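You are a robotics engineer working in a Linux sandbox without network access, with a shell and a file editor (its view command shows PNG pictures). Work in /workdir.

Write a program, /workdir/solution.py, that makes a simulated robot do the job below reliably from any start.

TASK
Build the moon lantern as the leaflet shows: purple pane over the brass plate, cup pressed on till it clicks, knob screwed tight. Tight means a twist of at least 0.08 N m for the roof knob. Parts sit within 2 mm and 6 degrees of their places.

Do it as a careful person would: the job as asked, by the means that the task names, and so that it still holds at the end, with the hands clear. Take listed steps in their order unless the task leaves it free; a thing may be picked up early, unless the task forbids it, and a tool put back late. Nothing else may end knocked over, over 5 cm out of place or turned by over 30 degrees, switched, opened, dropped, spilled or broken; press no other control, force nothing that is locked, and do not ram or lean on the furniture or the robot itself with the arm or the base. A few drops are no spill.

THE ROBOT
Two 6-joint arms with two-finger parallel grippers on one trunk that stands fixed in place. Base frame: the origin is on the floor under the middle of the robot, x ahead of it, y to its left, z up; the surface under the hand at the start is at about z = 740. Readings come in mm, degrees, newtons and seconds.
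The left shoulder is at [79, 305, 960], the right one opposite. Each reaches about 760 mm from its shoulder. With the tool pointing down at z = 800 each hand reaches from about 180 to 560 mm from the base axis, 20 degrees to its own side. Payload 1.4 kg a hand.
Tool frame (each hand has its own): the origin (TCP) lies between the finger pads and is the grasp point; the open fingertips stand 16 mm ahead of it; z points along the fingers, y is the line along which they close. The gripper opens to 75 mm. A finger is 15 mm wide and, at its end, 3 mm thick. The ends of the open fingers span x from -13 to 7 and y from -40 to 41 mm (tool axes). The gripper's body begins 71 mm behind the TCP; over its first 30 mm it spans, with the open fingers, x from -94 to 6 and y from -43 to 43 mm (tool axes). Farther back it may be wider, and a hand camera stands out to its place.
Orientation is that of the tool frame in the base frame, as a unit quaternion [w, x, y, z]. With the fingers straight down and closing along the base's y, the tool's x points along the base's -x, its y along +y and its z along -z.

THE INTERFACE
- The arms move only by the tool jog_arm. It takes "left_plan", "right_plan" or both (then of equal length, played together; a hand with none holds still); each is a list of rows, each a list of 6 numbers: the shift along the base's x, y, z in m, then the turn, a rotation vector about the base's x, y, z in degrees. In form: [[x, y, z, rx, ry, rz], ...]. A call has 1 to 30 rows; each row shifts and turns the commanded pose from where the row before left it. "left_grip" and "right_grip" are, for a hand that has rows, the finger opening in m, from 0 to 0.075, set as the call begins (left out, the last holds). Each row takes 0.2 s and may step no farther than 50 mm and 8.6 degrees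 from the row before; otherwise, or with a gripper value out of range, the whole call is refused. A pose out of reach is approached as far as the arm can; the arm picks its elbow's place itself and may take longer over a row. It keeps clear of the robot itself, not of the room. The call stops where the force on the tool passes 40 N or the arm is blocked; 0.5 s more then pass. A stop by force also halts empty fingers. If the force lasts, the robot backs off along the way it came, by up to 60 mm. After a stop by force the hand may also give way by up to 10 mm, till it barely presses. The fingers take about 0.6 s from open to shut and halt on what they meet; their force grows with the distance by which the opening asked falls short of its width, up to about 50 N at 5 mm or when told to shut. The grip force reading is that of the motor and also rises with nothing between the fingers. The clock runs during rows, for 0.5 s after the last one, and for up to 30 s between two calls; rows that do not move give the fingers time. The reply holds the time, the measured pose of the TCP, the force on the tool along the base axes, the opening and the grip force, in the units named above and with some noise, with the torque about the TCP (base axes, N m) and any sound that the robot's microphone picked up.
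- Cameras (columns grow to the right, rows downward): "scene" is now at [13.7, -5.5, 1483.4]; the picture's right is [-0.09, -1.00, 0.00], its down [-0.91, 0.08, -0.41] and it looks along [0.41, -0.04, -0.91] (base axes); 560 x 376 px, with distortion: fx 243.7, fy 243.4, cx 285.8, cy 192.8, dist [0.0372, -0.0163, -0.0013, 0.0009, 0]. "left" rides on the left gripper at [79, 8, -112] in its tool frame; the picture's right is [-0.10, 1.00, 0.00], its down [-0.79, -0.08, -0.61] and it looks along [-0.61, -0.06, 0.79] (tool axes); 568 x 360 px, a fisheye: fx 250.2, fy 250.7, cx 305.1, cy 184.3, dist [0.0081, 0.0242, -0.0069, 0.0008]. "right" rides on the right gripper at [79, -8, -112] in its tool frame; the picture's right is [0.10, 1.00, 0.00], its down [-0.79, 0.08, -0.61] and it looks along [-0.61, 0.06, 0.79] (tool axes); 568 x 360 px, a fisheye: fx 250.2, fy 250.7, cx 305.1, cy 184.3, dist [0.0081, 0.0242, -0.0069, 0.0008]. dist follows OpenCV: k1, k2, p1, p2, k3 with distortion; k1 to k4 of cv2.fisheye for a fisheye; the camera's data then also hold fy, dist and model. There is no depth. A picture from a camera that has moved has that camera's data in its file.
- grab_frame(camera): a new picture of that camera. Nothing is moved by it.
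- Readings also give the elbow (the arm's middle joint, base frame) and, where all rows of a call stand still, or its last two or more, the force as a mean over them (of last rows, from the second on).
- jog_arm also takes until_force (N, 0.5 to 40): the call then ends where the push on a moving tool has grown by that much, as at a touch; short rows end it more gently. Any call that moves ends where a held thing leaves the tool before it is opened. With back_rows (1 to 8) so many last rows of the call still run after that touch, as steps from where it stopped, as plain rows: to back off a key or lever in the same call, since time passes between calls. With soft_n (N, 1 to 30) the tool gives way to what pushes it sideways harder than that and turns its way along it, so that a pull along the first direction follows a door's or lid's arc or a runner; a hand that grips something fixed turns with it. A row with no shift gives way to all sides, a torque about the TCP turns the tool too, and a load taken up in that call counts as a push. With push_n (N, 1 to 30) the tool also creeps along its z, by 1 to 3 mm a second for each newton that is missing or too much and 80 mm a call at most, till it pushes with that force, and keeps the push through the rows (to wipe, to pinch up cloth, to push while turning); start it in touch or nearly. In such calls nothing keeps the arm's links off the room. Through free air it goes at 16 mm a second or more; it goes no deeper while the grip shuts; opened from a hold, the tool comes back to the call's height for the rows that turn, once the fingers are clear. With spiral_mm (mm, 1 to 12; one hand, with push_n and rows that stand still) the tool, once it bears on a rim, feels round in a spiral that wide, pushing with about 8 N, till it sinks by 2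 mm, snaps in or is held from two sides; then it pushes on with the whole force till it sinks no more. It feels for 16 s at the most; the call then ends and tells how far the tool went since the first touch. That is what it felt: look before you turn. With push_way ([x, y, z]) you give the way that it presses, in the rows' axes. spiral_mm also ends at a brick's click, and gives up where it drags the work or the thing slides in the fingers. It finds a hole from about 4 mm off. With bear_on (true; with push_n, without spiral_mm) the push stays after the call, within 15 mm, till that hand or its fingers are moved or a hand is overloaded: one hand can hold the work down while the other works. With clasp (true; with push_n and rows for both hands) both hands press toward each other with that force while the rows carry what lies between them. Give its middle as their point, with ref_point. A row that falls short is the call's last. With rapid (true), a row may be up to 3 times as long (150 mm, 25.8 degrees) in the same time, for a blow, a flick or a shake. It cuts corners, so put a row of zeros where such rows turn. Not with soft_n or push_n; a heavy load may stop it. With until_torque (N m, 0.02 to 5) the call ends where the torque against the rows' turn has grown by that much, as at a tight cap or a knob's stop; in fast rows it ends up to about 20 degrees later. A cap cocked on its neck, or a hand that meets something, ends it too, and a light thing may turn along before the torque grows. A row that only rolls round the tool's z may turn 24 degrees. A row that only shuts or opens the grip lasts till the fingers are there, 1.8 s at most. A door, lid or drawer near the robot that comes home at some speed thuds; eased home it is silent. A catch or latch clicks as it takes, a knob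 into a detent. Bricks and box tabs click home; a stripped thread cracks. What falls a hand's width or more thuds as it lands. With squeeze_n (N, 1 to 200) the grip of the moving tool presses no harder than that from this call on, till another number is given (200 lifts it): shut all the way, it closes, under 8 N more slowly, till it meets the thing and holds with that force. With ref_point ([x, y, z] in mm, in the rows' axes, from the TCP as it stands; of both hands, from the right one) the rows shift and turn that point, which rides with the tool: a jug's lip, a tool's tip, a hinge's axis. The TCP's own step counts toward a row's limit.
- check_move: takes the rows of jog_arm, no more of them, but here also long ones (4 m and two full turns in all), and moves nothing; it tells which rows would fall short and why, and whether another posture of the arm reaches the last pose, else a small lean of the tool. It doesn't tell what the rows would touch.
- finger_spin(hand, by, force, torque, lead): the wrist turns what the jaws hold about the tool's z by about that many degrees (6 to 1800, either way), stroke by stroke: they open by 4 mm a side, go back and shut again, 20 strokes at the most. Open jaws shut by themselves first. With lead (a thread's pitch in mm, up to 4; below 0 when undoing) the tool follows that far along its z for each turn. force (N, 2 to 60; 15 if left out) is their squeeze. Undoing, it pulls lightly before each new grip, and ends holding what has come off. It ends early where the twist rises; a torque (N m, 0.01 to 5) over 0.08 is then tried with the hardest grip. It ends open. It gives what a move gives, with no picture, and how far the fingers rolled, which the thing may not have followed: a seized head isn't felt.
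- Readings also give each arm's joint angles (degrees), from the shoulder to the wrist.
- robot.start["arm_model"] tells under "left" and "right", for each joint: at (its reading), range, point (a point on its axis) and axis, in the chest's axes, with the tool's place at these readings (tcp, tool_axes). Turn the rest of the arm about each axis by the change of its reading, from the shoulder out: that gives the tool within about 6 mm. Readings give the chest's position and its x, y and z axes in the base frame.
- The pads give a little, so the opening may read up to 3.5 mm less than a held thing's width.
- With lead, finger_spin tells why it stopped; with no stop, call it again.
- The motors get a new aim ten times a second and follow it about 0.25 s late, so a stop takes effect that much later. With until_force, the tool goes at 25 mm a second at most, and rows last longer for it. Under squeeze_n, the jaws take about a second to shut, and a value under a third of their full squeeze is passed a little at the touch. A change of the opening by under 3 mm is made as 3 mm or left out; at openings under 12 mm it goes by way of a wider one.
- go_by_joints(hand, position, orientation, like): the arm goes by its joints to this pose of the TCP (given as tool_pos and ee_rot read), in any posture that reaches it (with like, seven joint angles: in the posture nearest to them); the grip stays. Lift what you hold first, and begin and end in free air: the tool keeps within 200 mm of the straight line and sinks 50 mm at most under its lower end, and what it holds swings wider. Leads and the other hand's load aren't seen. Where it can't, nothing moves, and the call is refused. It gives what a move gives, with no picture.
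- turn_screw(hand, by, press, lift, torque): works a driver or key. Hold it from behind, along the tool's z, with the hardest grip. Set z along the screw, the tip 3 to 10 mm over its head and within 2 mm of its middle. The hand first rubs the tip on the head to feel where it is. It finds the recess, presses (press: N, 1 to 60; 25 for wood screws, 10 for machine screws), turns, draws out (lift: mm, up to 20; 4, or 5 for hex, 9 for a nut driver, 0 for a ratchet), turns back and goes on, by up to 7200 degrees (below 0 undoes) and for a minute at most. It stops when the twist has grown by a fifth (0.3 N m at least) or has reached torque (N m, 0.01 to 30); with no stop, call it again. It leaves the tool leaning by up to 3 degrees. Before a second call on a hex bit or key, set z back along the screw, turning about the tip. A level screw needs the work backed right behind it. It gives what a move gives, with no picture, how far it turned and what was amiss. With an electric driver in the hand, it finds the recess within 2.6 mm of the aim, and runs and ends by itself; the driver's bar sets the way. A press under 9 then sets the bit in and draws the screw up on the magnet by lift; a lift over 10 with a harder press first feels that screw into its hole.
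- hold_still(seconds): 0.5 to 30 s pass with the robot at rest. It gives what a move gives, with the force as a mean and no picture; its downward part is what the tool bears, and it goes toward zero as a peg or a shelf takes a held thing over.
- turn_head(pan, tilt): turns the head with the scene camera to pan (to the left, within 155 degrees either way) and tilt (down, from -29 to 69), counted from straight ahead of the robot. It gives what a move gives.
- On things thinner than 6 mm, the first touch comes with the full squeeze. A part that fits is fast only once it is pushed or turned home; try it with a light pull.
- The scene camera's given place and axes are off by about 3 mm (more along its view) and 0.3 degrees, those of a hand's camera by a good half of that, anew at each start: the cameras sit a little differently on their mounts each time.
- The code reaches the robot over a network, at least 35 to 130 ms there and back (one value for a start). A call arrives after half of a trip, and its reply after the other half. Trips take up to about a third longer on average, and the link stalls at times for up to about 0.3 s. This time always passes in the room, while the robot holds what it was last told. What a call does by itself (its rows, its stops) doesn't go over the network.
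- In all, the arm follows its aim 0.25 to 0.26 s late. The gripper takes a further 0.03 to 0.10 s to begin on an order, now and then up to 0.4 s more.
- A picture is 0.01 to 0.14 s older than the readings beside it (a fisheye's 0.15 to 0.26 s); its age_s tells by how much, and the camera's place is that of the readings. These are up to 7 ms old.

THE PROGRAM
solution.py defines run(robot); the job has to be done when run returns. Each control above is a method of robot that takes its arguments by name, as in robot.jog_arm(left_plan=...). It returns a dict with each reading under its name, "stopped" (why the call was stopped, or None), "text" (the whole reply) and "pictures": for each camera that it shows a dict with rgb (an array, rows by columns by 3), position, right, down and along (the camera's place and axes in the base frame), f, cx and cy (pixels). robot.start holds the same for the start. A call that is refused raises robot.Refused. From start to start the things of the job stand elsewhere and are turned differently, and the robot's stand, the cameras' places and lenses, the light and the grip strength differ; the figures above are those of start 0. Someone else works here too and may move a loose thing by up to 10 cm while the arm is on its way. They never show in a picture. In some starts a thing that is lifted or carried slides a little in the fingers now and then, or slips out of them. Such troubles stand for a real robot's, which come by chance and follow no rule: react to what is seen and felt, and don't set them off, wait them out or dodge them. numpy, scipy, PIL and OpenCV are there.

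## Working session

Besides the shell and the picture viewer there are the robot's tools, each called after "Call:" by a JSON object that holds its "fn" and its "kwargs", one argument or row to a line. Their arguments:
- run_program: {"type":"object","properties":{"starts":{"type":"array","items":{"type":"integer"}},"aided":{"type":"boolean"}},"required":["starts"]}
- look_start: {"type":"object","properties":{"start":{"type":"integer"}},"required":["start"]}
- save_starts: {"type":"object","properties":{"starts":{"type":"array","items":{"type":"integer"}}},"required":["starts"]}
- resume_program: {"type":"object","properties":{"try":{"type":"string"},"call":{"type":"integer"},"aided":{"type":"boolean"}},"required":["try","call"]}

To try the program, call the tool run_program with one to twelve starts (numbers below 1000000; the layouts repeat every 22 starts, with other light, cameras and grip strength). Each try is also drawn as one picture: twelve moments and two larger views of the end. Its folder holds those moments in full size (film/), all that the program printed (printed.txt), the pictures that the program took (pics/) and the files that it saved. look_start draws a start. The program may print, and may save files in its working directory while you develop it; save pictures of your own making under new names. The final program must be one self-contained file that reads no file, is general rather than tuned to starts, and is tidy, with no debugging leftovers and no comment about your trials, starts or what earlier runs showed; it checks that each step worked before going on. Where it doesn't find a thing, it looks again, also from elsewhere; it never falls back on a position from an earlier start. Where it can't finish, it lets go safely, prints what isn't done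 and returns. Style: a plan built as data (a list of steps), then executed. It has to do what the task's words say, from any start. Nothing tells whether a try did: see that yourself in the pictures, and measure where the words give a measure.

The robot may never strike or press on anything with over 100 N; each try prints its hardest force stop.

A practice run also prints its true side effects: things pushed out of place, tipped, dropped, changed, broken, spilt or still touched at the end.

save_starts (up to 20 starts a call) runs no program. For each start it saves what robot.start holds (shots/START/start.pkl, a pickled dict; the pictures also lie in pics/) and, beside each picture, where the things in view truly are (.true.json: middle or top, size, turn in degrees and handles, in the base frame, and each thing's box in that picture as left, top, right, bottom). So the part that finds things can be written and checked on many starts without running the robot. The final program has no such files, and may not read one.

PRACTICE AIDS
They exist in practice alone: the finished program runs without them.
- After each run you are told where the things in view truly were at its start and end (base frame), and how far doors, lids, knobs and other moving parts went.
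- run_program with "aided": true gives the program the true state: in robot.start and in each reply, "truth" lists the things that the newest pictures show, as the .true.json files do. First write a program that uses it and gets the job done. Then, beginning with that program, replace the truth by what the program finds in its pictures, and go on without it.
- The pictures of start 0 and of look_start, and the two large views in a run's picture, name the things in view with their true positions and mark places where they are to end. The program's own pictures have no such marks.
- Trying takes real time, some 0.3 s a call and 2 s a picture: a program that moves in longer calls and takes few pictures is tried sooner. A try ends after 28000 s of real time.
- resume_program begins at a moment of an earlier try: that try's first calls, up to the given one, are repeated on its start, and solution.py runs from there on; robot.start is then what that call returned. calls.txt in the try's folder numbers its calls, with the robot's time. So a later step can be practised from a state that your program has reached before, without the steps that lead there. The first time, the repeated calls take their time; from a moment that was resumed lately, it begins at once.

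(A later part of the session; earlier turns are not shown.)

```bash
cd /workdir && cat src/i_skills.py
```

```text
# ---------------------------------------------------------------- handling things

PARKED = {hand: shift(130, side * 560, 1000) @ turn(z=side * 70) @ turn(y=170) for hand, side in zip(HANDS, (1, -1))}
WAITING = {hand: shift(330, side * 380, 970) @ turn(z=side * 15) @ turn(y=175) for hand, side in zip(HANDS, (1, -1))}
SWAYS = np.radians([[a, b, c] for a in (-1.5, 0, 1.5) for b in (-2.5, -1.2, 0, 1.2, 2.5) for c in (-2, -1, 0, 1, 2)])
HOVER = 5.0
# Where to aim in turn when a part does not go in: along the camera's view, where it errs most, and across it.
PROBES = np.array([(0, 0), (0, 0), (1.5, 0), (-1.5, 0), (0, 1.2), (0, -1.2), (3, 0), (-3, 0),
                   (1.5, 1.2), (-1.5, -1.2), (-1.5, 1.2), (1.5, -1.2), (4.5, 0), (-4.5, 0)])


class Hands:
    """Moves, picks and puts, with a look before and after each."""

    def __init__(self, robot):
        self.robot, self.arms = robot, {hand: Arm(robot, hand) for hand in HANDS}
        self.belief = Belief(self.arms)
        self.eyes = Eyes(robot, self.belief)
        self.taken_from, self.askew, self.suspect = {}, set(), None
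        for arm in self.arms.values():
            arm.belief = self.belief

    def held(self, hand):
        return next((self.belief.root(name) for name, holder in self.belief.holder.items() if holder == hand), None)

    def posture(self, hand, tool):
        posture, room = self.belief.solve(hand, tool)
        if room < 0:
            raise Trouble(f"the {hand} hand cannot reach {tool[:3, 3].round()}")
        return posture

    def parked(self, hand):
        return norm((self.belief.tool(hand) - (WAITING if self.held(hand) else PARKED)[hand])[:3, 3]) < 60

    def park(self, hand):
        """An empty hand waits beside the table, a loaded one over it."""
        if not self.parked(hand):
            self.travel(hand, (WAITING if self.held(hand) else PARKED)[hand], alone=False)

    def travel(self, hand, tool, grip=None, alone=True, want=22.0):
        """Goes round whatever is in the way, after the other arm has made room."""
        belief, name = self.belief, self.held(hand)
        if alone:
            self.park(HANDS[hand == "left"])
        load = apply(inv(belief.tool(hand)) @ belief.pose(name), skin_of(belief, name)) if name else None
        room = Room(belief, hand, max(self.arms[hand].width, grip or 0), load, belief.family(name) if name else ())
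        way, miss = room.path(belief.posture(hand), self.posture(hand, tool), want)
        note("travel", hand, tool[:3, 3].round(), len(way), round(miss, 1))  #D
        if miss > want / 2:
            raise Trouble(f"the {hand} hand has no free way to {tool[:3, 3].round()}")
        self.arms[hand].follow(way, pace=0.7 if name else 0.9, grip=grip)
        if name:
            self.carried(name)

    def carried(self, name):
        """A thing may slide in the fingers on its way, or out of them."""
        if not self.holds(name, self.belief.holder[name]):
            raise Trouble(f"the {name} has slipped out")
        self.belief.loosen(name, spread(0.15, 0, 0.15, 0.05, 0.3, 0.05))

    def line(self, hand, tool, step=35.0):
        """Postures along the straight way to a tool pose."""
        now = self.belief.tool(hand)
        way, turning = tool[:3, 3] - now[:3, 3], rotvec(tool[:3, :3] @ now[:3, :3].T)
        shares = np.linspace(0, 1, 2 + int(np.hypot(norm(way), 120 * norm(turning)) / step))[1:]
        return [self.posture(hand, pose(rot(k * turning) @ now[:3, :3], now[:3, 3] + k * way)) for k in shares]

    def glide(self, hand, tool, pace=0.25, free=True):
        self.arms[hand].follow(self.line(hand, tool), free, pace=pace)

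    def come_in(self, hand, goal, point, way, run=14.0):
        """Comes to a posture along a way, after a run-up that lets every joint arrive sliding, from a known side."""
        arm = self.arms[hand]
        tool, outward = self.belief.links(hand, goal)[2], unit((point - arm.chain.origin) * [1, 1, 0])
        turns = SWAYS @ np.array([outward, np.cross(UP, outward), UP])
        steps = np.linalg.solve(arm.chain.jacobian(goal), np.c_[run * way + np.cross(turns, tool[:3, 3] - point), turns].T).T
        strokes = np.where([0, 1, 0, 0, 0, 0], steps, np.abs(steps)) / STROKE
        step = steps[(strokes.clip(-1, 1).sum(1) - 8 * norm(turns, axis=1) - 3 * np.abs(steps).max(1)).argmax()]
        arm.follow([goal - step * min(1, 0.12 / np.abs(step).max()), goal], pace=0.14)

    def look(self, hand, *names):
        """A close look. The named things have to be where they are thought to be."""
        sight = self.eyes.look(hand, 420, doubted=[name for name in names if name in self.belief.parent])
        for name in names:
            if (sight.agreement(name) or 1) < SEEN:
                self.suspect = self.belief.root(name)
                raise Trouble(f"the {name} is not where it was")

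    def leeway(self, hand, tool, back):
        """How far, up to back, the arm can draw straight back from a tool pose."""
        backs = np.linspace(0, back, 12)
        able = self.belief.solve(hand, np.array([tool @ shift(z=-by) for by in backs[1:]]))[1] > 1
        return backs[np.cumprod(able).sum()]

    def reach(self, name, hand, grasp):
        """Brings the open fingers round a thing."""
        belief, grip = self.belief, GRIPS[kind(name)]

        def at(back):
            return belief.pose(name) @ grasp @ shift(z=-self.leeway(hand, belief.pose(name) @ grasp, back))

        def off(back):
            return (inv(at(back)) @ belief.tool(hand))[:3, 3]

        back = backing(skin_of(belief, name), grasp)
        self.travel(hand, at(back + STAND_OFF), grip=grip.width + 2 * grip.gap)
        self.look(hand, name)
        note("pick", name, off(back + STAND_OFF))  #D
        if norm(off(back)[:2]) > 4:
            self.glide(hand, at(back - 4))
            self.look(hand, name)
        self.glide(hand, at(12))
        self.look(hand, name)
        for _ in range(4):
            self.come_in(hand, self.posture(hand, at(0)), at(0)[:3, 3], at(0)[:3, 2], 12)
            note("  at", off(0))  #D
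            if norm(off(0)) < 2.2:
                break
        self.look(hand, name)

    def holds(self, name, hand):
        """Whether the fingers stand as far apart as the thing is wide."""
        return -3 < self.arms[hand].width + 1 - GRIPS[kind(name)].width < (11 if name == "knob" else 3)

    def close_on(self, name, hand):
        self.arms[hand].grip(0, squeeze_n=200)
        note("  width", self.arms[hand].width)  #D
        if not self.holds(name, hand):
            raise Trouble(f"the fingers missed the {name}")

    def open_from(self, name, hand):
        arm = self.arms[hand]
        arm.press(0, self.belief.tool(hand)[:3, 3], 2)
        arm.grip(max(arm.width + 1, GRIPS[kind(name)].width) + 12)

    def draw_back(self, name, hand):
        tool = self.belief.tool(hand)
        back = backing(skin_of(self.belief, name), inv(self.belief.pose(name)) @ tool)
        self.glide(hand, tool @ shift(z=-self.leeway(hand, tool, back)))

    def pick(self, name, hand, grasp):
        belief = self.belief
        if name in belief.holder:
            return
        self.reach(name, hand, grasp)
        self.close_on(name, hand)
        self.taken_from[name] = (belief.parent[name], belief.seat[name][0]) if name in belief.parent else belief.pose(name)
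        belief.take(name, hand, grasp)
        self.glide(hand, shift(z=GRIPS[kind(name)].lift) @ belief.tool(hand))
        self.carried(name)
        self.look(hand, name)

    def slide(self, rack, place):
        """Draws a rack over the table by a part that stands in it."""
        belief = self.belief
        _, hand, grasp, name = best_handle(belief, rack, place)
        if not hand:
            raise Trouble(f"the {rack} cannot be moved")
        self.reach(name, hand, grasp)
        self.close_on(name, hand)
        before = inv(belief.tool(hand)) @ belief.pose(rack)
        self.arms[hand].drag(self.line(hand, shift(z=-2) @ place @ inv(before), 8))
        self.open_from(name, hand)
        after = belief.tool(hand) @ before @ belief.seat[name][0]
        belief.put(rack, shift(*after[:2, 3], TABLE) @ turn(z=yaw_of(after)) @ shift(z=belief.seat[name][0][2, 3])
                   @ inv(belief.seat[name][0]), spread(4, 4, 0, 0, 0, 3))
        self.look(hand)
        self.draw_back(name, hand)
        self.look(hand, rack)
        note("  slid", untwist(inv(place) @ belief.pose(rack)) * [1, 1, 1, 57, 57, 57])  #D

    def tool_for(self, name, place):
        """The tool pose that brings a held thing into a place."""
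        return place @ inv(self.belief.pose(name)) @ self.belief.tool(self.belief.holder[name])

    def crossing(self, hand, place, fit, mouth):
        """How far off the tips of a held thing would meet the mouth's level if only the shoulder moved; their heights."""
        points, axes, _ = self.belief.links(hand, self.belief.posture(hand))
        way = np.cross(axes[1], mouth[:3, 3] - points[1]) @ mouth[:3, :3]
        tips = apply(inv(mouth) @ place, fit.tips)
        return (tips - tips[:, 2:] * way / way[2])[:, :2] - fit.targets, tips[:, 2]

    def poised(self, hand, fit, mouth):
        """The pose just over a mouth from which the shoulder alone brings each tip into its place."""
        place = mouth @ fit.over(HOVER)
        off = self.crossing(hand, place, fit, mouth)[0]
        if fit.tilt:
            place = mouth @ turn(z=-np.degrees(np.diff(off[:, 1])[0] / np.diff(fit.targets[:, 0])[0])) @ inv(mouth) @ place
        return mouth @ shift(*-self.crossing(hand, place, fit, mouth)[0].mean(0)) @ inv(mouth) @ place

    def line_up(self, name, parent, fit, mouth, tries=12):
        """Brings a held thing over the mouth of its place, again and again until it is seen to be true to it."""
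        belief, hand = self.belief, self.belief.holder[name]

        def true(attempt):
            off, heights = self.crossing(hand, belief.pose(name), fit, mouth())
            note("    line", off, heights)  #D
            return norm(off / fit.within, axis=1).max() < 1 + attempt / tries and heights.min() > 0.5

        for attempt in range(tries):
            place = self.poised(hand, fit, mouth())
            self.come_in(hand, self.posture(hand, self.tool_for(name, place)), mouth()[:3, 3], -UP)
            if true(attempt) or attempt == 0:
                self.look(hand, belief.root(parent))
                if true(attempt):
                    return

    def dip(self, name, fit, mouth):
        """Lowers a lined-up thing, tip after tip. Tells whether all went in: one that is caught stalls or strays."""
        belief, hand = self.belief, self.belief.holder[name]
        arm, reach = self.arms[hand], norm((mouth[:3, 3] - self.arms[hand].chain.origin)[:2])
        for tip in ([np.min, np.max] if fit.tilt else [np.max]):
            off, heights = start, _ = self.crossing(hand, belief.pose(name), fit, mouth)
            levels = [tip(heights)]
            while levels[-1] > -fit.depth:
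                stalled = len(levels) > 5 or len(levels) > 2 and levels[-2] - levels[-1] < 0.5
                if stalled or levels[-1] > -1 and norm(off - start, axis=1).max() > 2.2:
                    return levels[-1] < -1 and not fit.tilt  # a push may yet take it down the chamfer
                arm.sink((np.clip(levels[-1], 0, 12) + 3) / reach)
                off, heights = self.crossing(hand, belief.pose(name), fit, mouth)
                levels.append(tip(heights))
                note("     dip", off, heights)  #D
        return True

    def push_home(self, name, fit, place):
        """Takes a thing that has entered its place all the way down. Tells whether it got there."""
        belief, hand = self.belief, self.belief.holder[name]
        arm = self.arms[hand]

        def height():
            return (inv(place) @ belief.pose(name))[2, 3]

        for level in np.linspace(fit.entry - 12, 3, 3) if fit.entry > 20 else ():
            self.glide(hand, self.tool_for(name, shift(z=level) @ place), free=False, pace=0.15)
            note("   down", untwist(inv(place) @ belief.pose(name)) * [1, 1, 1, 57, 57, 57], truths(arm.reply, place))  #D
        for force in fit.forces:
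            clicked = "snap" in arm.press(force, place[:3, 3])["text"]
            note("   press", force, untwist(inv(place) @ belief.pose(name)) * [1, 1, 1, 57, 57, 57], truths(arm.reply, place))  #D
            if clicked or name != "cup" and height() < 0.7:
                return True
        return name != "cup" and height() < min(0.45 * fit.entry, 8)

    def jolted(self, name, parent):
        """After a touch the arm, the held thing and the work may all have given way a little."""
        self.belief.arm_touched(self.belief.holder[name])
        self.belief.loosen(name, spread(0.1, 0, 0.1, 0.05, 0.15, 0.05))
        self.belief.loosen(self.belief.root(parent), spread(0.8, 0.8, 0, 0, 0, 0.5))

    def insert(self, name, parent, offset):
        """Carries a held thing to its place in another one and sets it in."""
        belief, hand = self.belief, self.belief.holder[name]
        arm, aside = self.arms[hand], np.zeros(2)

        def place():
            return belief.pose(parent) @ offset

        def mouth():
            return place() @ shift(*aside, fit.entry + fit.tips[0, 2])

        def hover():
            return self.tool_for(name, mouth() @ fit.over(HOVER + 14))

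        fit = FITS[kind(name, parent)].towards(apply(inv(place()), arm.chain.origin))
        self.travel(hand, hover())
        self.look(hand, name, belief.root(parent))
        view = unit((belief.tool(hand)[:3, 0] @ place()[:3, :3])[:2])
        for along, across in PROBES:
            aside = fit.within * (along * view + across * view[::-1] * [-1, 1])
            self.line_up(name, parent, fit, mouth)
            if self.dip(name, fit, mouth()) and self.push_home(name, fit, place()):
                self.let_go(name, parent, offset)
                note("   after", truths(arm.reply, place()))  #D
                return
            note("   BLOCKED", along, across, truths(arm.reply, place(), 25))  #D
            self.glide(hand, hover(), free=False)
            self.jolted(name, parent)
        raise Trouble(f"the {name} does not go in")

    def put_down(self, name, place):
        """Carries a held thing to a place on the table."""
        belief, hand = self.belief, self.belief.holder[name]
        arm, middle = self.arms[hand], apply(place, shape_of(name).middle)

        def height():
            return apply(belief.pose(name), SKINS[name])[:, 2].min() - TABLE

        self.travel(hand, self.tool_for(name, shift(z=18) @ place))
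        self.look(hand, name)
        self.come_in(hand, self.posture(hand, self.tool_for(name, shift(z=4) @ place)), middle, -UP)
        for _ in range(4):
            before = height()
            arm.sink((max(before, 0) + 3) / norm((middle - arm.chain.origin)[:2]))
            note("   sink", before, height())  #D
            if height() < 2.5 and before - height() < 1:
                break
        middle_now = apply(belief.pose(name), shape_of(name).middle)
        self.let_go(name, offset=shift(*(middle_now - middle)[:2]) @ place)

    def let_go(self, name, parent=None, offset=None):
        belief, hand = self.belief, self.belief.holder[name]
        self.open_from(name, hand)
        if parent:
            belief.join(name, parent, offset, PLAY[kind(name, parent)])
            belief.loosen(belief.root(name), spread(1.5, 1.5, 0, 0, 0, 1))
        else:
            belief.set_down(name, offset)
        self.draw_back(name, hand)
        self.confirm(name, hand)
        error = untwist(inv(belief.pose(parent) @ offset) @ belief.pose(name)) if parent else np.zeros(6)
        note("   error", error * [1, 1, 1, 57, 57, 57])  #D
        if norm(error[:3]) > 3 or np.degrees(norm(error[3:])) > 6:
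            self.askew.add(name)
            raise Trouble(f"the {name} sits askew")
        self.askew.discard(name)

    def views_of(self, name, count):
        """Names one hand after another, each brought to where it has a new close view of a thing."""
        for hand, tool in islice(viewpoints(self.belief, self.belief.middle(name), self.belief.family(name)), count):
            self.travel(hand, tool)
            yield hand

    def confirm(self, name, hand):
        """Looks whether a thing has stayed where it was let go, if need be from elsewhere too."""
        misses = 0
        for camera in chain([hand], self.views_of(name, 2)):
            agreement = self.eyes.look(camera, 420, doubted=[name] * (name in self.belief.parent)).agreement(name)
            note("   confirm", name, agreement)  #D
            if (agreement or 0) > SEEN:
                return
            misses += agreement is not None
        if misses > 1:
            self.belief.forget(name)
            raise Trouble(f"the {name} has not stayed in its place")

    def stroke(self, name, hand, arc, **options):
        """Takes a new grip on the knob and turns it through a run of grasps.

        Tells how far the lantern turned along, and the twist at the end."""
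        belief, arm = self.belief, self.arms[hand]
        yaw = yaw_of(belief.pose("roof"))
        self.close_on(name, hand)
        with suppress(Trouble):
            arm.follow(belief.solve(hand, shift(z=-1) @ arc[1:])[0], False, **options)
        torque = arm.reply[hand + "_ft_torque"][2]
        reply = arm.reply  #D
        self.open_from(name, hand)
        belief.loosen("base", spread(1.5, 1.5, 0, 0, 0, 8))
        self.look(hand, name)
        note("  stroke", len(arc), torque, wrap(yaw - yaw_of(belief.pose("roof"))), (reply["stopped"] or "-")[:4], (inv(belief.pose("roof")) @ belief.pose(name))[2, 3] - CHIMNEY, truths(reply, belief.pose(name), 20))  #D
        return wrap(yaw - yaw_of(belief.pose("roof"))), torque
```

```bash
cd /workdir && cat src/j_build.py src/h_eyes.py
```

```text
# ---------------------------------------------------------------- the job

HEAD_VIEWS = ((0, 62), (25, 52), (-25, 52))
FIRST_VIEWS = [(hand, tool) for hand, side in zip(HANDS, (1, -1))
               for tool in (WAITING[hand], shift(360, side * 110, 960) @ turn(z=-side * 25) @ turn(y=168))]
SEARCH_POINTS = np.array([[x, y, TABLE + 70] for x in (290, 520) for y in (0, 220, -220, 440, -440)])
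ANYWHERE = np.ones(GRID[0].shape, bool)


def around(point, radius):
    return np.hypot(GRID[0] - point[0], GRID[1] - point[1]) < radius


class Builder(Hands):
    """The steps of the job. Each one can be begun again after a trouble."""

    def __init__(self, robot):
        super().__init__(robot)
        self.homes, self.turned = {}, 0.0
        self.surveyed, self.chosen_site, self.chosen_seat, self.resisted = False, None, None, False

    # ---- what has been achieved

    def has_survey(self, _):
        return self.surveyed

    def knows(self, name):
        return name in self.belief.local

    def is_seated(self, name):
        return self.knows(name) and self.belief.parent.get(name) == SEATS[name][0] and name not in self.askew

    def has_posts(self, count):
        return sum(map(self.is_seated, POSTS)) >= count

    def is_sited(self, name):
        return self.has_posts(1) or (self.chosen_site is not None and self.knows(name) and name not in self.belief.holder
                                     and norm((self.belief.pose(name) - self.chosen_site)[:2, 3]) < 30)

    def is_tight(self, name):
        return self.resisted and self.is_seated(name)

    def is_clear(self, _):
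        return not self.belief.holder and all(map(self.parked, HANDS))

    # ---- finding

    def outlooks(self, points):
        """Names one camera after another, each brought to where it has a new view of the table."""
        for hand in HANDS:
            self.park(hand)
        for pan, tilt in HEAD_VIEWS:
            self.robot.turn_head(pan=pan, tilt=tilt)
            yield "scene"
        for point in points:
            for hand, tool in islice(viewpoints(self.belief, point, self.belief.holder), 1):
                self.travel(hand, tool, want=40)
                yield hand

    def locate(self, name):
        """Finds a thing anew, wherever it is on the table."""
        last = [self.belief.middle(name) + 70 * UP] if name in self.belief.local else []
        for camera in self.outlooks([*last, *SEARCH_POINTS]):
            if self.eyes.discover(self.eyes.look(camera, skip=self.belief.family(name)), name, ANYWHERE):
                note("LOCATED", name, camera, self.belief.middle(name))  #D
                return
        raise Trouble(f"the {name} is nowhere to be seen")

    def inspect(self, name):
        """Finds from close by how a thing lies."""
        belief = self.belief
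        for hand in self.views_of(name, 3):
            if self.eyes.discover(self.eyes.look(hand, 420, belief.family(name)), name, around(belief.middle(name), 60)):
                note("inspected", name, belief.pose(name)[:3, 2], [t for t in truths(self.arms[hand].reply, belief.pose(name), 30).split()])  #D
                return
        raise Trouble(f"the {name} is not where it was")

    def retrieve(self, name):
        """Looks whether a post or a pane that has slipped out stands in its rack again."""
        rack, offset = self.taken_from[name]
        self.belief.join(name, rack, offset, PLAY[kind(name, rack)])
        if not any((self.eyes.look(hand, 420, doubted=[name]).agreement(name) or 0) > 0.6 for hand in self.views_of(name, 2)):
            self.belief.forget(name)
            raise Trouble(f"the {name} is lost")

    def survey(self, _):
        """Finds all things from the head, and then learns the arms' errors from how the hands' cameras see them."""
        belief, eyes = self.belief, self.eyes

        def discover_all(sight):
            for name in RESTS:
                if name not in belief.local:
                    eyes.discover(sight, name, ANYWHERE)

        for camera in self.outlooks([]):
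            sight = eyes.look(camera)
            if eyes.table is None:
                eyes.map_table(sight)
            discover_all(sight)
            if all(name in belief.local for name in RESTS):
                break
        for hand, tool in FIRST_VIEWS:
            self.travel(hand, tool, want=40)
            discover_all(eyes.look(hand))
        self.surveyed = True

    # ---- making things reachable

    def relay(self, name, site, keep_out, beat=np.inf):
        """Puts a loose part down where it is easier to take to the lantern, unless that costs more than beat."""
        belief = self.belief
        places, crowding = resting_places(belief, name, self.eyes.table, keep_out)
        home = [seat_costs(belief, name, hand, places_of(name, site)).min(0) for hand in HANDS]
        transfer = best_transfer(belief, name, places, onward_costs(belief, name, places, crowding, home))
        note("RELAY", name, transfer.cost, transfer.hand, transfer.hand and places[transfer.goal][:3, 3], "beat", beat)  #D
        if transfer.cost + 1 >= beat:
            return False
        self.pick(name, transfer.hand, transfer.grasp)
        self.put_down(name, places[transfer.goal])
        return True

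    def clear(self, name, place, site):
        """Sets aside the loose parts that are in the way of a thing's new place, or of the lantern that will stand there."""
        belief, body = self.belief, (place, LANTERN if name == "base" else shape_of(name))
        for other in SEATS:
            if other in RESTS and other not in belief.parent:
                gap = least_under(distance_map([body]), belief.pose(other)[None], other)[0]
                shut_in = gap < 90 and name == "base" and other != "candle" and min(
                    pick_costs(belief, other, hand, skip=belief.family(name), extra=[body]).min() for hand in HANDS) > LOOSE
                if gap < 15 or shut_in:
                    if other == "knob":
                        self.inspect(other)
                    if not self.relay(other, site, [body, (site, LANTERN)]) and gap < 8:
                        raise Trouble(f"the {other} cannot be set aside")

    def nudge(self, name):
        """Slides a rack a little, if that brings a thing within reach."""
        belief = self.belief
        racks = [belief.parent[name]] if name in belief.parent else [rack for rack in FIXTURES if belief.children(rack)]
        options = [(*best_nudge(belief, name, rack, self.homes.get(rack, belief.pose(rack)), self.eyes.table), rack) for rack in racks]
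        for place, gain, rack in sorted(options, key=lambda option: -option[1])[:1]:
            note("NUDGE", rack, gain, untwist(inv(belief.pose(rack)) @ place) * [1, 1, 1, 57, 57, 57])  #D
            if gain > 1:
                self.clear(rack, place, belief.pose("base"))
                self.homes.setdefault(rack, belief.pose(rack))
                self.slide(rack, place)
                return True
        return False

    def site(self, name):
        """Carries the base, by its cup, to where both arms can work on it."""
        belief = self.belief
        sites, costs = lantern_sites(belief, self.eyes.table, [part for part in SEATS if not self.is_seated(part)])
        k = costs.argmin()
        note("SITE", costs[0], costs[k], sites[k][:3, 3], yaw_of(sites[k]))  #D
        self.clear(name, sites[k], sites[k])
        if k:
            near = np.flatnonzero((norm(sites[:, :2, 3] - sites[k][:2, 3], axis=1) < 1) & (costs < costs[k] + 1))
            transfer = best_transfer(belief, name, sites[near], costs[near])
            if not transfer.hand:
                raise Trouble("the base cannot be carried")
            self.pick(name, transfer.hand, transfer.grasp)
            self.put_down(name, sites[near[transfer.goal]])
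        self.chosen_site = sites[k]

    def put_back(self, name):
        """Frees a hand: a loose part is put on free table, any other where it was taken from."""
        if name not in RESTS:
            self.insert(name, *self.taken_from[name])
        elif name == "base" or not self.relay(name, self.belief.pose("base"), [(self.belief.pose("base"), LANTERN)]):
            self.put_down(name, self.taken_from[name])

    # ---- building

    def seats_for(self, name):
        """A part's free places. A post is given the socket that leaves good ones for the others."""
        belief, offsets = self.belief, SEATS[name][1]
        if name in belief.holder:
            return self.chosen_seat[None]
        if name not in POSTS:
            return offsets[free_seats(belief, name)]
        posts = [name] + [post for post in POSTS if post != name and belief.parent.get(post) == "post rack"]
        return offsets[linear_sum_assignment(fitting_costs(belief, posts, belief.pose("base")[None])[:, 0])[1][:1]]

    def fetch(self, name):
        """Chooses one of a part's places and takes the part up in a grasp that suits it."""
        belief = self.belief
        for _ in range(5):
            if name == "knob" and name not in belief.parent:
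                self.inspect(name)
            offsets, base = self.seats_for(name), belief.pose("base")
            transfer = best_transfer(belief, name, belief.pose(SEATS[name][0]) @ offsets)
            note("PLAN", name, transfer.cost, transfer.hand, transfer.hand and 180 - tilt_of(transfer.grasp))  #D
            if name in belief.holder and not transfer.hand:
                self.put_back(name)
                continue
            if belief.parent.get(name) in FIXTURES:
                mates = belief.children(belief.parent[name])
                dear = transfer.cost > 10 or building_costs(belief, mates, base[None])[0] > 9 + 1.5 * len(mates)
                if dear and self.nudge(name):
                    continue
            elif name in RESTS and transfer.cost > LOOSE:
                if self.relay(name, base, [(base, LANTERN)], transfer.cost) or not transfer.hand and self.nudge(name):
                    continue
            if transfer.hand:
                self.chosen_seat = offsets[transfer.goal]
                return self.pick(name, transfer.hand, transfer.grasp)
            break
        raise Trouble(f"the {name} is out of reach")

    def mount(self, name):
        if not self.knows(name):
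            self.retrieve(name)
        self.fetch(name)
        self.insert(name, SEATS[name][0], self.chosen_seat)

    def raise_post(self, _):
        """Of the posts that are left, sets the one whose socket the others would hem in most."""
        belief, sockets = self.belief, places_of(POSTS[0], self.belief.pose("base"))

        def urgency(post):
            if not self.knows(post) or belief.parent.get(post) != "post rack":
                return np.inf
            goals = belief.pose("base") @ self.seats_for(post)
            others = [(socket, SHAPES["post"]) for socket in sockets if norm(socket - goals[0]) > 10]
            return min(best_transfer(belief, post, goals, extra=others).cost, 100) - min(best_transfer(belief, post, goals).cost, 50)

        self.mount(max((post for post in POSTS if not self.is_seated(post)), key=urgency))

    def tighten(self, name):
        """Turns the knob down in long strokes, then in short ones until the whole lantern turns along.

        That takes several times the twist that is asked for. If the fingers slip first, the twist itself has to be high."""
        belief = self.belief
        cost, hand, arc, _ = best_arc(belief, shift(*belief.pose(name)[:3, 3]))
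        if not hand:
            raise Trouble("the knob is out of reach")
        note("ARC", cost, hand, len(arc))  #D
        self.reach(name, hand, inv(belief.pose(name)) @ shift(*belief.pose(name)[:3, 3]) @ arc[0])
        at, followed, torque, left = 0, 0.0, 0.0, 360 * THREAD / PITCH - self.turned
        last = min(left, 0) - 240
        while followed < 6 and left > last:
            count = int(np.clip(left / 10, 3, len(arc) - 1))
            first = min(at, len(arc) - 1 - count)
            tools = shift(*belief.pose(name)[:3, 3]) @ arc
            if first < at:
                self.arms[hand].follow(belief.solve(hand, tools[first:at][::-1])[0], pace=0.9)
            if norm((belief.tool(hand) - tools[first])[:3, 3]) > 3.5:
                self.come_in(hand, self.posture(hand, tools[first]), tools[first][:3, 3], -UP, 10)
            options = {"pace": 0.6, "until_torque": 0.2} if count > 5 else {"pace": 0.2}
            along, torque = self.stroke(name, hand, tools[first:first + count + 1], **options)
            at = int(norm((tools - belief.tool(hand))[:, :3, :3], axis=(1, 2)).argmin())
            self.turned += 10 * max(at - first, 1)
            left = 360 * THREAD / PITCH - self.turned
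            followed += along * (left < 360 and along > 1.5)
            belief.join(name, "roof", shift(z=CHIMNEY + PITCH * max(left, 0) / 360), PLAY[name])
        note("TIGHT", followed, left)  #D
        self.resisted = followed >= 6 or torque > 0.25
        self.draw_back(name, hand)
        self.confirm(name, hand)

    def finish(self, _):
        for hand in HANDS:
            self.park(hand)

    # ---- after a trouble

    def back_off(self, hand):
        """Gets a hand clear of what it was working on, as far as it can go straight back."""
        arm, name, tool = self.arms[hand], self.held(hand), self.belief.tool(hand)
        if name and not self.holds(name, hand):
            self.belief.forget(name)
        if not self.held(hand) and arm.reply[hand + "_gripper_force"] > 3:
            arm.grip(min(arm.width + 16, 75))
        for share in (1, 0.6, 0.3) * (not self.parked(hand)):
            with suppress(Trouble):
                return self.glide(hand, shift(z=25 * share) @ tool if self.held(hand) else tool @ shift(z=-45 * share), free=False)

    def recover(self):
        """Gets the hands clear, finds again whatever is not seen where it was, and puts down what may rest on the table."""
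        belief = self.belief
        for hand in HANDS:
            self.back_off(hand)
        camera = next(self.outlooks([]))
        roots = [name for name in RESTS if name in belief.local and name not in ("leaflet", *belief.parent, *belief.holder)]
        for name in roots:
            belief.loosen(name, spread(2, 2, 0, 0, 0, 1))
        sight = self.eyes.look(camera)
        note("RECOVER", {n: round(float(sight.agreement(n) or -1), 2) for n in roots}, self.suspect)  #D
        for name in roots:
            if (sight.agreement(name) or name != self.suspect) < 0.55:
                self.locate(name)
        self.suspect = None
        for name in map(self.held, HANDS):
            if name in RESTS:
                self.put_back(name)

    def lay_down(self, name):
        """Lowers a thing beside the work until it bears on something, and lets go of it."""
        belief, hand = self.belief, self.belief.holder[name]
        self.park(hand)
        height = apply(belief.pose(name), SKINS[name])[:, 2].min() - TABLE
        with suppress(Trouble):
            self.arms[hand].follow(self.line(hand, shift(z=-height) @ belief.tool(hand)), False, pace=0.2, until_force=8)
        self.open_from(name, hand)
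        belief.forget(name)
        self.back_off(hand)

    def give_up(self):
        """Sets down what the hands hold, one way or another, and takes them away."""
        for hand in HANDS:
            for free in (self.put_back, self.lay_down):
                with suppress(Exception):
                    self.back_off(hand)
                    if self.held(hand):
                        free(self.held(hand))
            with suppress(Exception):
                self.park(hand)


Step = namedtuple("Step", "words action done subject")
PLAN = [
    Step("look over the table", Builder.survey, Builder.has_survey, None),
    *[Step(f"find the {name}", Builder.locate, Builder.knows, name) for name in RESTS if name != "leaflet"],
    Step("press the cup on", Builder.mount, Builder.is_seated, "cup"),
    Step("bring the base within reach", Builder.site, Builder.is_sited, "base"),
    Step("set the candle in", Builder.mount, Builder.is_seated, "candle"),
    *[Step(f"raise post {count} of 4", Builder.raise_post, Builder.has_posts, count) for count in (1, 2, 3, 4)],
    *[Step(f"slide the {name} pane in", Builder.mount, Builder.is_seated, name) for name in ("purple", "orange", "yellow", "teal")],
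    *[Step(f"put the {name} on", Builder.mount, Builder.is_seated, name) for name in ("crown", "roof", "knob")],
    Step("screw the knob tight", Builder.tighten, Builder.is_tight, "knob"),
    Step("take the hands away", Builder.finish, Builder.is_clear, None),
]
ATTEMPTS = 9  # for each step, counting the recoveries


def carry_out(builder, plan):
    """Always works on the first step that is not done. Gives the steps that are left when one will not succeed."""
    attempts, troubled = Counter(), False
    while True:
        undone = [step for step in plan if not step.done(builder, step.subject)]
        if not undone or attempts[undone[0]] == ATTEMPTS:
            return undone
        step = undone[0]
        attempts[step] += 1
        try:
            if troubled:
                builder.recover()
            else:
                step.action(builder, step.subject)
            troubled = False
            mark(step.words)  #D
        except Exception as trouble:  # whatever it was, the hands have to get clear before anything else is done
            import traceback; isinstance(trouble, Trouble) or note("TROUBLE Traceback", traceback.format_exc())  #D
            note("TROUBLE", trouble, truths(builder.arms["left"].reply, np.eye(4), 0))  #D
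            print(f"Trying to {step.words}: {trouble}.")
            troubled = True


def run(robot):
    builder = Builder(robot)
    undone = carry_out(builder, PLAN)
    if undone:
        builder.give_up()
    print("Not done: " + "; ".join(step.words for step in undone) + "." if undone else "The lantern is built.")


# ---------------------------------------------------------------- looking

SEEN = 0.42  # a thing that matches a picture worse than this is not there
PUSHED, SLID, ASKEW = spread(8, 8, 0, 0, 0, 5), spread(4, 0.3, 4, 1, 6, 1), spread(3, 3, 5, 4, 4, 3)


class Eyes:
    """Takes pictures and keeps the belief true to them."""

    def __init__(self, robot, belief):
        self.robot, self.belief = robot, belief
        self.tables, self.table, self.plate = {}, None, np.zeros(4)
        for post, place in zip(POSTS, RACK_OF_POSTS):
            belief.join(post, "post rack", place, PLAY["post"])
        for pane, place in zip(PANES, RACK_OF_PANES):
            belief.join(pane, "pane rack", place, PLAY["racked pane"])
        for hand in HANDS:
            self.sight(hand, robot.start).fit_jaws()

    def sight(self, camera, reply=None):
        picture = Picture(camera, (reply or self.robot.grab_frame(camera=camera))["pictures"][camera])
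        if camera == "scene":
            self.belief.head = picture.told
        self.tables[camera] = picture.table_colour(self.belief.camera(camera)[0], self.tables.get(camera))
        picture.classify(self.tables[camera])
        return Sight(self.belief, picture)

    def look(self, camera, within=1e4, skip=(), doubted=()):
        """Fits all that lies near a camera to a new picture. Gives the sight, with each seen thing's match.

        What matches badly may have been pushed, have slid in the fingers or sit askew: it is looked for more widely."""
        belief, sight = self.belief, self.sight(camera)
        eye = belief.camera(camera)[0][:3, 3]
        names = [n for n in belief.local if n not in ("leaflet", *skip) and norm(belief.pose(n)[:3, 3] - eye) < within]
        for name in [name for name in names if belief.holder.get(name) == camera and name not in belief.parent]:
            drop = sight.sag(name)
            if drop:
                note("     SAG", name, drop)  #D
                belief.lower(name, drop)
        before = belief.copy()
        sight.matches = sight.fit(names)
        for name in [*sorted({belief.root(name) for name in sight.matches}), *doubted]:
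            was = sight.agreement(name)
            if was is None or was > 0.6:
                continue
            after = belief.copy()
            belief.restore(before)
            belief.loosen(name, ASKEW if name in belief.parent else SLID if name in belief.holder else PUSHED)
            loosened, matches = belief.copy(), sight.fit(names)
            if (sight.agreement(name, matches) or 0) > max(was + 0.1, 0.66):
                note("     SHIFTED", name, was, sight.agreement(name, matches))  #D
                before, sight.matches = loosened, matches
            else:
                belief.restore(after)
        if sight.matches.get("base", 0) > 0.6:
            self.find_plate(sight)
        return sight

    def map_table(self, sight):
        """The table's top, as the distance of each cell of the grid from its rim."""
        bare = (sight.from_above(0, 0)[0] > 0.5).astype(np.uint8)
        _, labels, sizes, _ = cv2.connectedComponentsWithStats(cv2.morphologyEx(bare, cv2.MORPH_OPEN, np.ones((3, 3))))
        cells = np.argwhere(labels == 1 + sizes[1:, -1].argmax())[:, ::-1]
        top = cv2.fillConvexPoly(np.zeros_like(bare), cv2.convexHull(cells.astype(np.int32)), 1)
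        self.table = CELL * cv2.distanceTransform(np.pad(top, 1), cv2.DIST_L2, 5)[1:-1, 1:-1]

    def discover(self, sight, name, region):
        """Finds a thing in a region of the table. Tells whether it did."""
        belief, new = self.belief, name not in self.belief.local
        if not sight.find(name, region & (self.table > 0)):
            return False
        if name == "base":
            self.plate *= 0
            self.find_plate(sight)
        if name == "post rack" and new and belief.pose(name)[1, 0] > 0:
            belief.put(name, belief.pose(name) @ turn(z=180), spread(2, 2, 0, 0, 0, 1))
            sight.fit(belief.family(name), guessed=True)
        return True

    def find_plate(self, sight):
        """Keeps the base's frame turned to the side on which the pictures so far have shown most brass."""
        base = self.belief.pose("base")
        self.plate += [sight.tint("brass", apply(base @ quarter, PLATE), ["base"])[0] for quarter in QUARTERS]
        side = int(self.plate.argmax())
        if side:
            self.belief.relabel("base", QUARTERS[side])
            self.plate = np.roll(self.plate, -side)
```

```bash
cd /workdir && cat src/c_parts.py src/f_arm.py
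```

```text
# ---------------------------------------------------------------- the kit

QUARTERS = [turn(z=90 * k) for k in range(4)]
PANES = ("purple", "orange", "teal", "yellow")
FIXTURES = ("leaflet", "pane rack", "post rack")
DECK, CHIMNEY = 22.0, 56.0  # the heights of the base's top and of the roof's
THREAD, PITCH = 6.0, 1.0


def block(a, b, low, high, x=0.0, y=0.0):
    return rect(a, b, low, x, y), rect(a, b, high, x, y)


def turned(*profile):
    return [circle(diameter, z, count=32 if profile[0][0] > 15 else 12) for diameter, z in profile]


def base_shape():
    shape = Shape().body(*block(132, 132, 0, DECK), colour="walnut")
    for quarter in QUARTERS:
        shape.outline(apply(quarter, rect(14.4, 14.4, DECK, 45, 45)))
    return shape.body(*turned((6, DECK), (6, 28)), colour="brass")


def post_shape():
    corner = [(10, 10), (2.5, 10), (2.5, 5), (-2.5, 5), (-2.5, 10), (-10, 10)]
    ring = np.array(corner + [(-10, -10)] + [(y, x) for x, y in corner[:0:-1]], float)
    shape = Shape().solid(*block(20, 20, 0, 100), colour="black")
    shape.outline(*[np.c_[ring, np.full(len(ring), z)] for z in (0, 100)])
    shape.body(*block(13, 13, -12, 0), colour="black")
    return shape.body(*turned((7, 100), (7, 108), (4, 110)), colour="brass")


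def crown_shape():
    shape = Shape().outline(*block(120, 120, 0, 12)).outline(*block(60, 60, 0, 12), hole=True)
    for quarter in QUARTERS:
        shape.solid(*[apply(quarter, ring) for ring in block(120, 30, 0, 12, 0, 45)], colour="walnut")
        shape.outline(apply(quarter, circle(7.8, 12, 45, 45)))
    return shape


def roof_shape():
    shape = Shape().body(*block(112, 112, 10, 12.6), rect(32, 32, 35.6), colour="copper")
    shape.body(*block(27.7, 27.7, 35.6, 56), colour="copper").body(*block(59, 59, 0, 10), colour="copper")
    return shape.body(*turned((6, 56), (6, 66.6)), colour="brass")


def knob_shape():
    shape = Shape().body(*turned((22.3, 0), (22.3, 3), (28, 6.3), (28, 20), (20, 25), (4, 30.4)), colour="brass")
    return shape.solid(*turned((4, 30), (1, 35)), colour="brass")


SHAPES = {
    "base": base_shape().done(4),
    "post": post_shape().done(),
    "crown": crown_shape().done(4),
    "roof": roof_shape().done(3),
    "knob": knob_shape().done(),
    "cup": Shape().body(*turned((44, 0), (44, 20)), colour="brass").done(),
    "candle": Shape().body(*turned((36.5, 0), (36.5, 41)), colour="white")
                     .solid(*turned((4, 41), (9, 51), (1, 62))).done(),
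    "post rack": Shape().body(*block(250, 56, 0, 20), colour="beech").done(5),
    "pane rack": Shape().body(*block(104, 216, 0, 23.5), colour="beech").done(5),
    "leaflet": Shape().body(rect(2, 420, 0, -67), rect(2, 420, 272, 67), colour="paper").done(12),
    **{pane: Shape().body(*block(79, 4, 0, 98), colour=pane).done() for pane in PANES},
}
LANTERN = Shape().body(*block(132, 132, 0, 150), rect(30, 30, 190)).done(50)

RACK_OF_POSTS = [shift(60 * i - 90, 0, 20) @ QUARTERS[i % 2] for i in range(4)]
RACK_OF_PANES = [shift(0, 56 * i - 84, 8) for i in range(4)]
POSTS = ("post 1", "post 2", "post 3", "post 4")
PLATE = np.array([[x, -62.5, DECK] for x in range(-24, 25, 4)])

# How a thing may rest on the table: its pose there, the turns to try, and the height at which to lay out a picture.
RESTS = {
    "leaflet": [(np.eye(4), range(-40, 41, 10), 0)],
    "pane rack": [(np.eye(4), range(0, 180, 10), 23)],
    "post rack": [(np.eye(4), range(0, 180, 10), 20)],
    "roof": [(np.eye(4), range(0, 90, 10), 12)],
    "base": [(np.eye(4), range(0, 90, 10), DECK)],
    "crown": [(np.eye(4), range(0, 90, 10), 12)],
    "cup": [(np.eye(4), [0], 12)],
    "candle": [(np.eye(4), [0], 22)],
    "knob": [(shift(z=14) @ turn(y=90), range(0, 360, 30), 14), (np.eye(4), [0], 14)],
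}
SYMMETRY = {"pane rack": 180, "post rack": 180, "roof": 90, "base": 90, "crown": 90}
PLAY = {  # how far a thing may be from its place in another one
    "post": spread(0.4, 0.4, 0.1, 0.2, 0.2, 1.5), "pane": spread(0.4, 0.3, 0.3, 0.3, 0.2, 0.4),
    "racked pane": spread(1.5, 1, 0.1, 2.5, 0.1, 0.7), "cup": spread(0.3, 0.3, 0.3, 0.3, 0.3, 0),
    "candle": spread(0.6, 0.6, 0.5, 0.3, 0.3, 0), "crown": spread(0.7, 0.7, 0.3, 0.2, 0.2, 0.7),
    "roof": spread(0.5, 0.5, 0.5, 0.2, 0.2, 0.7), "knob": spread(0.3, 0.3, 1, 0.5, 0.5, 0),
}


def spun(place, step):
    return np.array([place @ turn(z=angle) for angle in range(0, 360, step)])


# What each part sits in, and its places there. The base's plate is on its -y side.
SEATS = {
    "cup": ("base", spun(shift(z=DECK), 15)),
    "candle": ("cup", spun(shift(z=9), 15)),
    **{post: ("base", spun(np.eye(4), 90) @ shift(-45, -45, DECK)) for post in POSTS},
    **{pane: ("base", quarter @ spun(shift(0, -45, DECK), 180)) for pane, quarter in zip(PANES, QUARTERS)},
    "crown": ("base", spun(shift(z=DECK + 100), 90)),
    "roof": ("crown", spun(shift(z=3.7), 90)),
    "knob": ("roof", spun(shift(z=CHIMNEY + THREAD), 15)),
}


class Fit:
    """How a part goes into its place: from what height, how far off its tips may be, and the pushes that bring it home.

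    It has surely entered once its tips are at a depth. A tilted part goes in with one tip after the other."""

    def __init__(self, entry, within, forces, tips=((0, 0, 0),), inset=0.0, tilt=0.0, depth=3.0):
        self.entry, self.within, self.forces, self.tips = entry, np.array(within), forces, np.array(tips, float)
        self.inset, self.tilt, self.depth = inset, tilt, depth
        self.targets = self.tips[:, :2] - inset * np.sign(self.tips[:, :2])

    def towards(self, point):
        """The same, tilted so that the tip nearer to the point goes in first."""
        return Fit(self.entry, self.within, self.forces, self.tips, self.inset, np.copysign(self.tilt, point[0]), self.depth)

    def over(self, height):
        """The part's pose, seen from the mouth of its place, when its lowest tip is at a height."""
        return shift(z=height - apply(turn(y=self.tilt), self.tips)[:, 2].min()) @ turn(y=self.tilt)


FITS = {
    "cup": Fit(6, (1.5, 1.5), (6, 12, 18, 24, 30), depth=0.5),
    "candle": Fit(11, (1.0, 1.0), (3, 3, 5)),
    "post": Fit(12, (0.9, 0.9), (4, 4, 8), [(0, 0, -12)]),
    "pane": Fit(100, (1.3, 0.4), (3, 3, 5), [(-39.5, 0, 0), (39.5, 0, 0)], 1.3, 8.0),
    "racked pane": Fit(15.5, (1.5, 0.8), (3, 3, 5), [(-39.5, 0, 0), (39.5, 0, 0)]),
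    "crown": Fit(10, (1.0, 1.0), (4, 4, 8), [(-45, -45, 0), (45, 45, 0)]),
    "roof": Fit(8.3, (0.8, 0.8), (4, 4, 8), [(-30, -30, 0), (30, 30, 0)]),
    "knob": Fit(4.6, (1.0, 1.0), (2, 2)),
}


def kind(name, parent=None):
    return "racked pane" if parent == "pane rack" else "post" if name in POSTS else "pane" if name in PANES else name


def shape_of(name):
    return SHAPES["post" if name in POSTS else name]


# ---------------------------------------------------------------- the robot's own shapes

def finger_shape(*sides, apart=0.0):
    shape = Shape()
    sections = ((-63, -58, 25), (-50, -51.5, 23.8), (-10.5, -26.9, 7.3), (2, -19, 5.2), (16, -6.9, 2.7))
    for side in sides:
        rings = [rect(6 - back, thick, z, (6 + back) / 2, side * (thick + apart) / 2) for z, back, thick in sections]
        shape.body(*rings[1:3], colour="black").body(*rings[2:], colour="black").solid(*rings[:2])
    return shape


def palm_shape():
    shape = Shape()
    for x in (-69, -19):
        shape.body(*block(50, 86, -101, -64, x), rect(50, 86, -63, x))
    shape.body(*[circle(76, z, -44, 0, 8) for z in (-200, -150, -101)])
    return shape.body(*block(76, 16, -128, -108, 28)).done(12)


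FINGERS = [(side, finger_shape(side).done(6)) for side in (1, -1)]
SHAPES["jaws"] = finger_shape(1, -1, apart=75).done(1.5)
SHAPES["jaws"].sharp[:] = False
PALM = palm_shape()
CAMERA = Shape().body(*block(32, 32, -28, 4)).done(10)
LINK = Shape().body(*block(90, 90, -45, 300)).done(60)
STAND = Shape().body(*block(400, 820, 860, 922, -34)).done(200)


# ---------------------------------------------------------------- driving an arm

class Trouble(Exception):
    """Something did not go as planned."""


STILL = np.radians([0.06, 0.1, 0.2, 0.2, 0.2, 0.3])  # smaller moves are left out, as a joint would jump past them
STROKE = np.radians([0.8, 1.3, 1.3, 1.3, 1.1, 1.1])  # after a move this long, a joint trails by its usual lag
STIFFNESS = np.array([90, 90, 90, 25, 10, 10]) * 1e3  # N mm per radian
SHOULDER = np.eye(6)[1]


class Arm:
    """Sends joint paths as rows, leading each joint by its friction, and keeps the readings."""

    def __init__(self, robot, hand):
        self.robot, self.hand, self.chain = robot, hand, Chain(robot.start, hand)
        self.belief, self.q, self.slack, self.friction = None, None, np.zeros(6), np.ones(6)
        self.read(robot.start)
        self.aim = self.q.copy()
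        self.mount = inv(self.chain.tool(self.q)) @ Picture(hand, robot.start["pictures"][hand]).told

    def read(self, reply):
        q = self.chain.joints(reply[self.hand + "_joint angles"])
        rate = self.chain.jacobian(q)[:3]
        miss = reply[self.hand + "_tool_pos"] - self.chain.tool(q)[:3, 3]
        q = q + rate.T @ np.linalg.solve(rate @ rate.T + 200 ** 2 * np.eye(3), miss)
        if self.belief:
            self.slack = np.clip(self.slack + (q - self.q) / np.radians(0.25), -1, 1)
            self.belief.arm_moved(self.hand, q - self.q)
        self.q, self.width, self.reply = q, reply[self.hand + "_width"], reply

    def lag(self, q):
        """How far friction, which grows with the weight that a joint bears, keeps it behind its command."""
        points, axes, tool = self.chain.links(q)
        shoulder, elbow, wrist = np.cross(axes[1], points[1:4] - [points[4], points[4], tool[:3, 3]])[:, 2]
        return self.friction * np.radians([0.45, max(shoulder / 250, 0.7), max(elbow / 240, 0.9),
                                           0.82 + max(wrist, 0) / 400, 0.87, 0.88])

    def send(self, aims, pace=1.0, rest=0, grip=None, **options):
        """Leads the command through the given postures. Gives the last reply."""
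        path = [self.aim]
        for aim in aims:
            tools = self.chain.tool(np.linspace(path[-1], aim, 9))
            way = norm(np.diff(tools[:, :3, 3], axis=0), axis=1).max()
            angle = np.degrees(norm(np.diff(tools[:, :3, :3], axis=0), axis=(1, 2)).max() / np.sqrt(2))
            path += list(np.linspace(path[-1], aim, 1 + max(1, int(np.ceil(8 * max(way / 45, angle / 8) / pace))))[1:])
        path += [path[-1]] * rest
        tools = self.chain.tool(np.array(path))
        rows = [[*(b[:3, 3] - a[:3, 3]) / 1000, *np.degrees(rotvec(b[:3, :3] @ a[:3, :3].T))] for a, b in zip(tools, tools[1:])]
        if grip is not None:
            options[self.hand + "_grip"] = grip / 1000
        for first in range(0, len(rows), 30):
            self.read(self.robot.jog_arm(**{self.hand + "_plan": rows[first:first + 30]}, **options))
            self.aim = path[min(first + 30, len(rows))]
            if self.reply["stopped"]:
                self.aim = self.q.copy()
                break
        return self.reply

    def follow(self, postures, free=True, **options):
        """Moves through true postures and then takes the lead off. In free air, it learns from what is left over."""
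        belief, aims, stroke = self.belief, [], np.zeros(6)
        true, here, slack, lead = belief.posture(self.hand), self.q, self.slack, self.aim - self.q
        for goal in postures:
            moving = np.abs(goal - true) > STILL
            sign = np.where(moving, np.sign(goal - true), slack)
            stroke = stroke * (sign == slack) + moving * np.abs(goal - true)
            true, slack = np.where(moving, goal, true), sign
            wanted = np.where(moving, self.lag(here) * slack, lead)
            if np.abs(wanted - lead).max() > 0.01:
                aims.append(here + 0.2 * lead + 0.8 * wanted)
            here = np.where(moving, belief.reading_for(self.hand, goal), here)
            lead = np.where(moving, self.lag(here) * slack, lead)
            aims.append(here + lead)
        reply = self.send(aims + [aims[-1]] * 2 + [here], **options)
        if reply["stopped"] or np.abs(self.q - here).max() > 0.09 and free:
            self.aim = self.q.copy()
            raise Trouble(f"the {self.hand} arm was held up ({reply['stopped']})")
        self.slack = np.where(stroke > STROKE / 2, slack, self.slack)
        if free:
            short = (here - self.q) * (stroke > STROKE / 2)
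            SHORT.append((self.hand, options.get("pace"), short * slack, stroke, self.friction, here))  #D
            rate = 0.1 if options["pace"] < 0.3 else 0.02
            self.friction = np.clip(self.friction + rate * short * slack / self.lag(here), 0.6, 1.6)
            self.aim = self.aim - np.where(np.abs(short) > 0.4 * self.lag(here), 0.6, 0.3) * short
        return reply

    def drag(self, postures):
        """Moves against a drag, which bends the wrist: what one step leaves undone is added to the next."""
        extra = np.zeros(6)
        for goal in postures + postures[-1:]:
            self.follow([goal + extra], False, pace=0.15)
            extra = np.clip(extra + 0.6 * (goal - self.belief.posture(self.hand)), -0.1, 0.1)

    def sink(self, angle, rows=6):
        """Lowers the hand by the shoulder alone, so that no other joint jumps."""
        start = np.maximum(self.aim, self.q + 1.1 * self.lag(self.q)) * SHOULDER + self.aim * (1 - SHOULDER)
        return self.send([(self.aim + start) / 2, *np.linspace(start, start + SHOULDER * angle, rows)], rest=1)

    def press(self, force, point, rows=4):
        """Bears down on a point with about this force; with none, takes the load off."""
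        wrench = np.r_[-force * UP, np.cross(point - self.chain.tool(self.q)[:3, 3], -force * UP)]
        lead = self.chain.jacobian(self.q).T @ wrench / STIFFNESS
        aim = self.q + lead + np.clip(2 * lead, -self.lag(self.q), self.lag(self.q))
        return self.send(np.linspace(self.aim, aim, rows + 1)[1:], rest=1)

    def grip(self, width, **options):
        return self.send([], rest=1, grip=width, **options)
```

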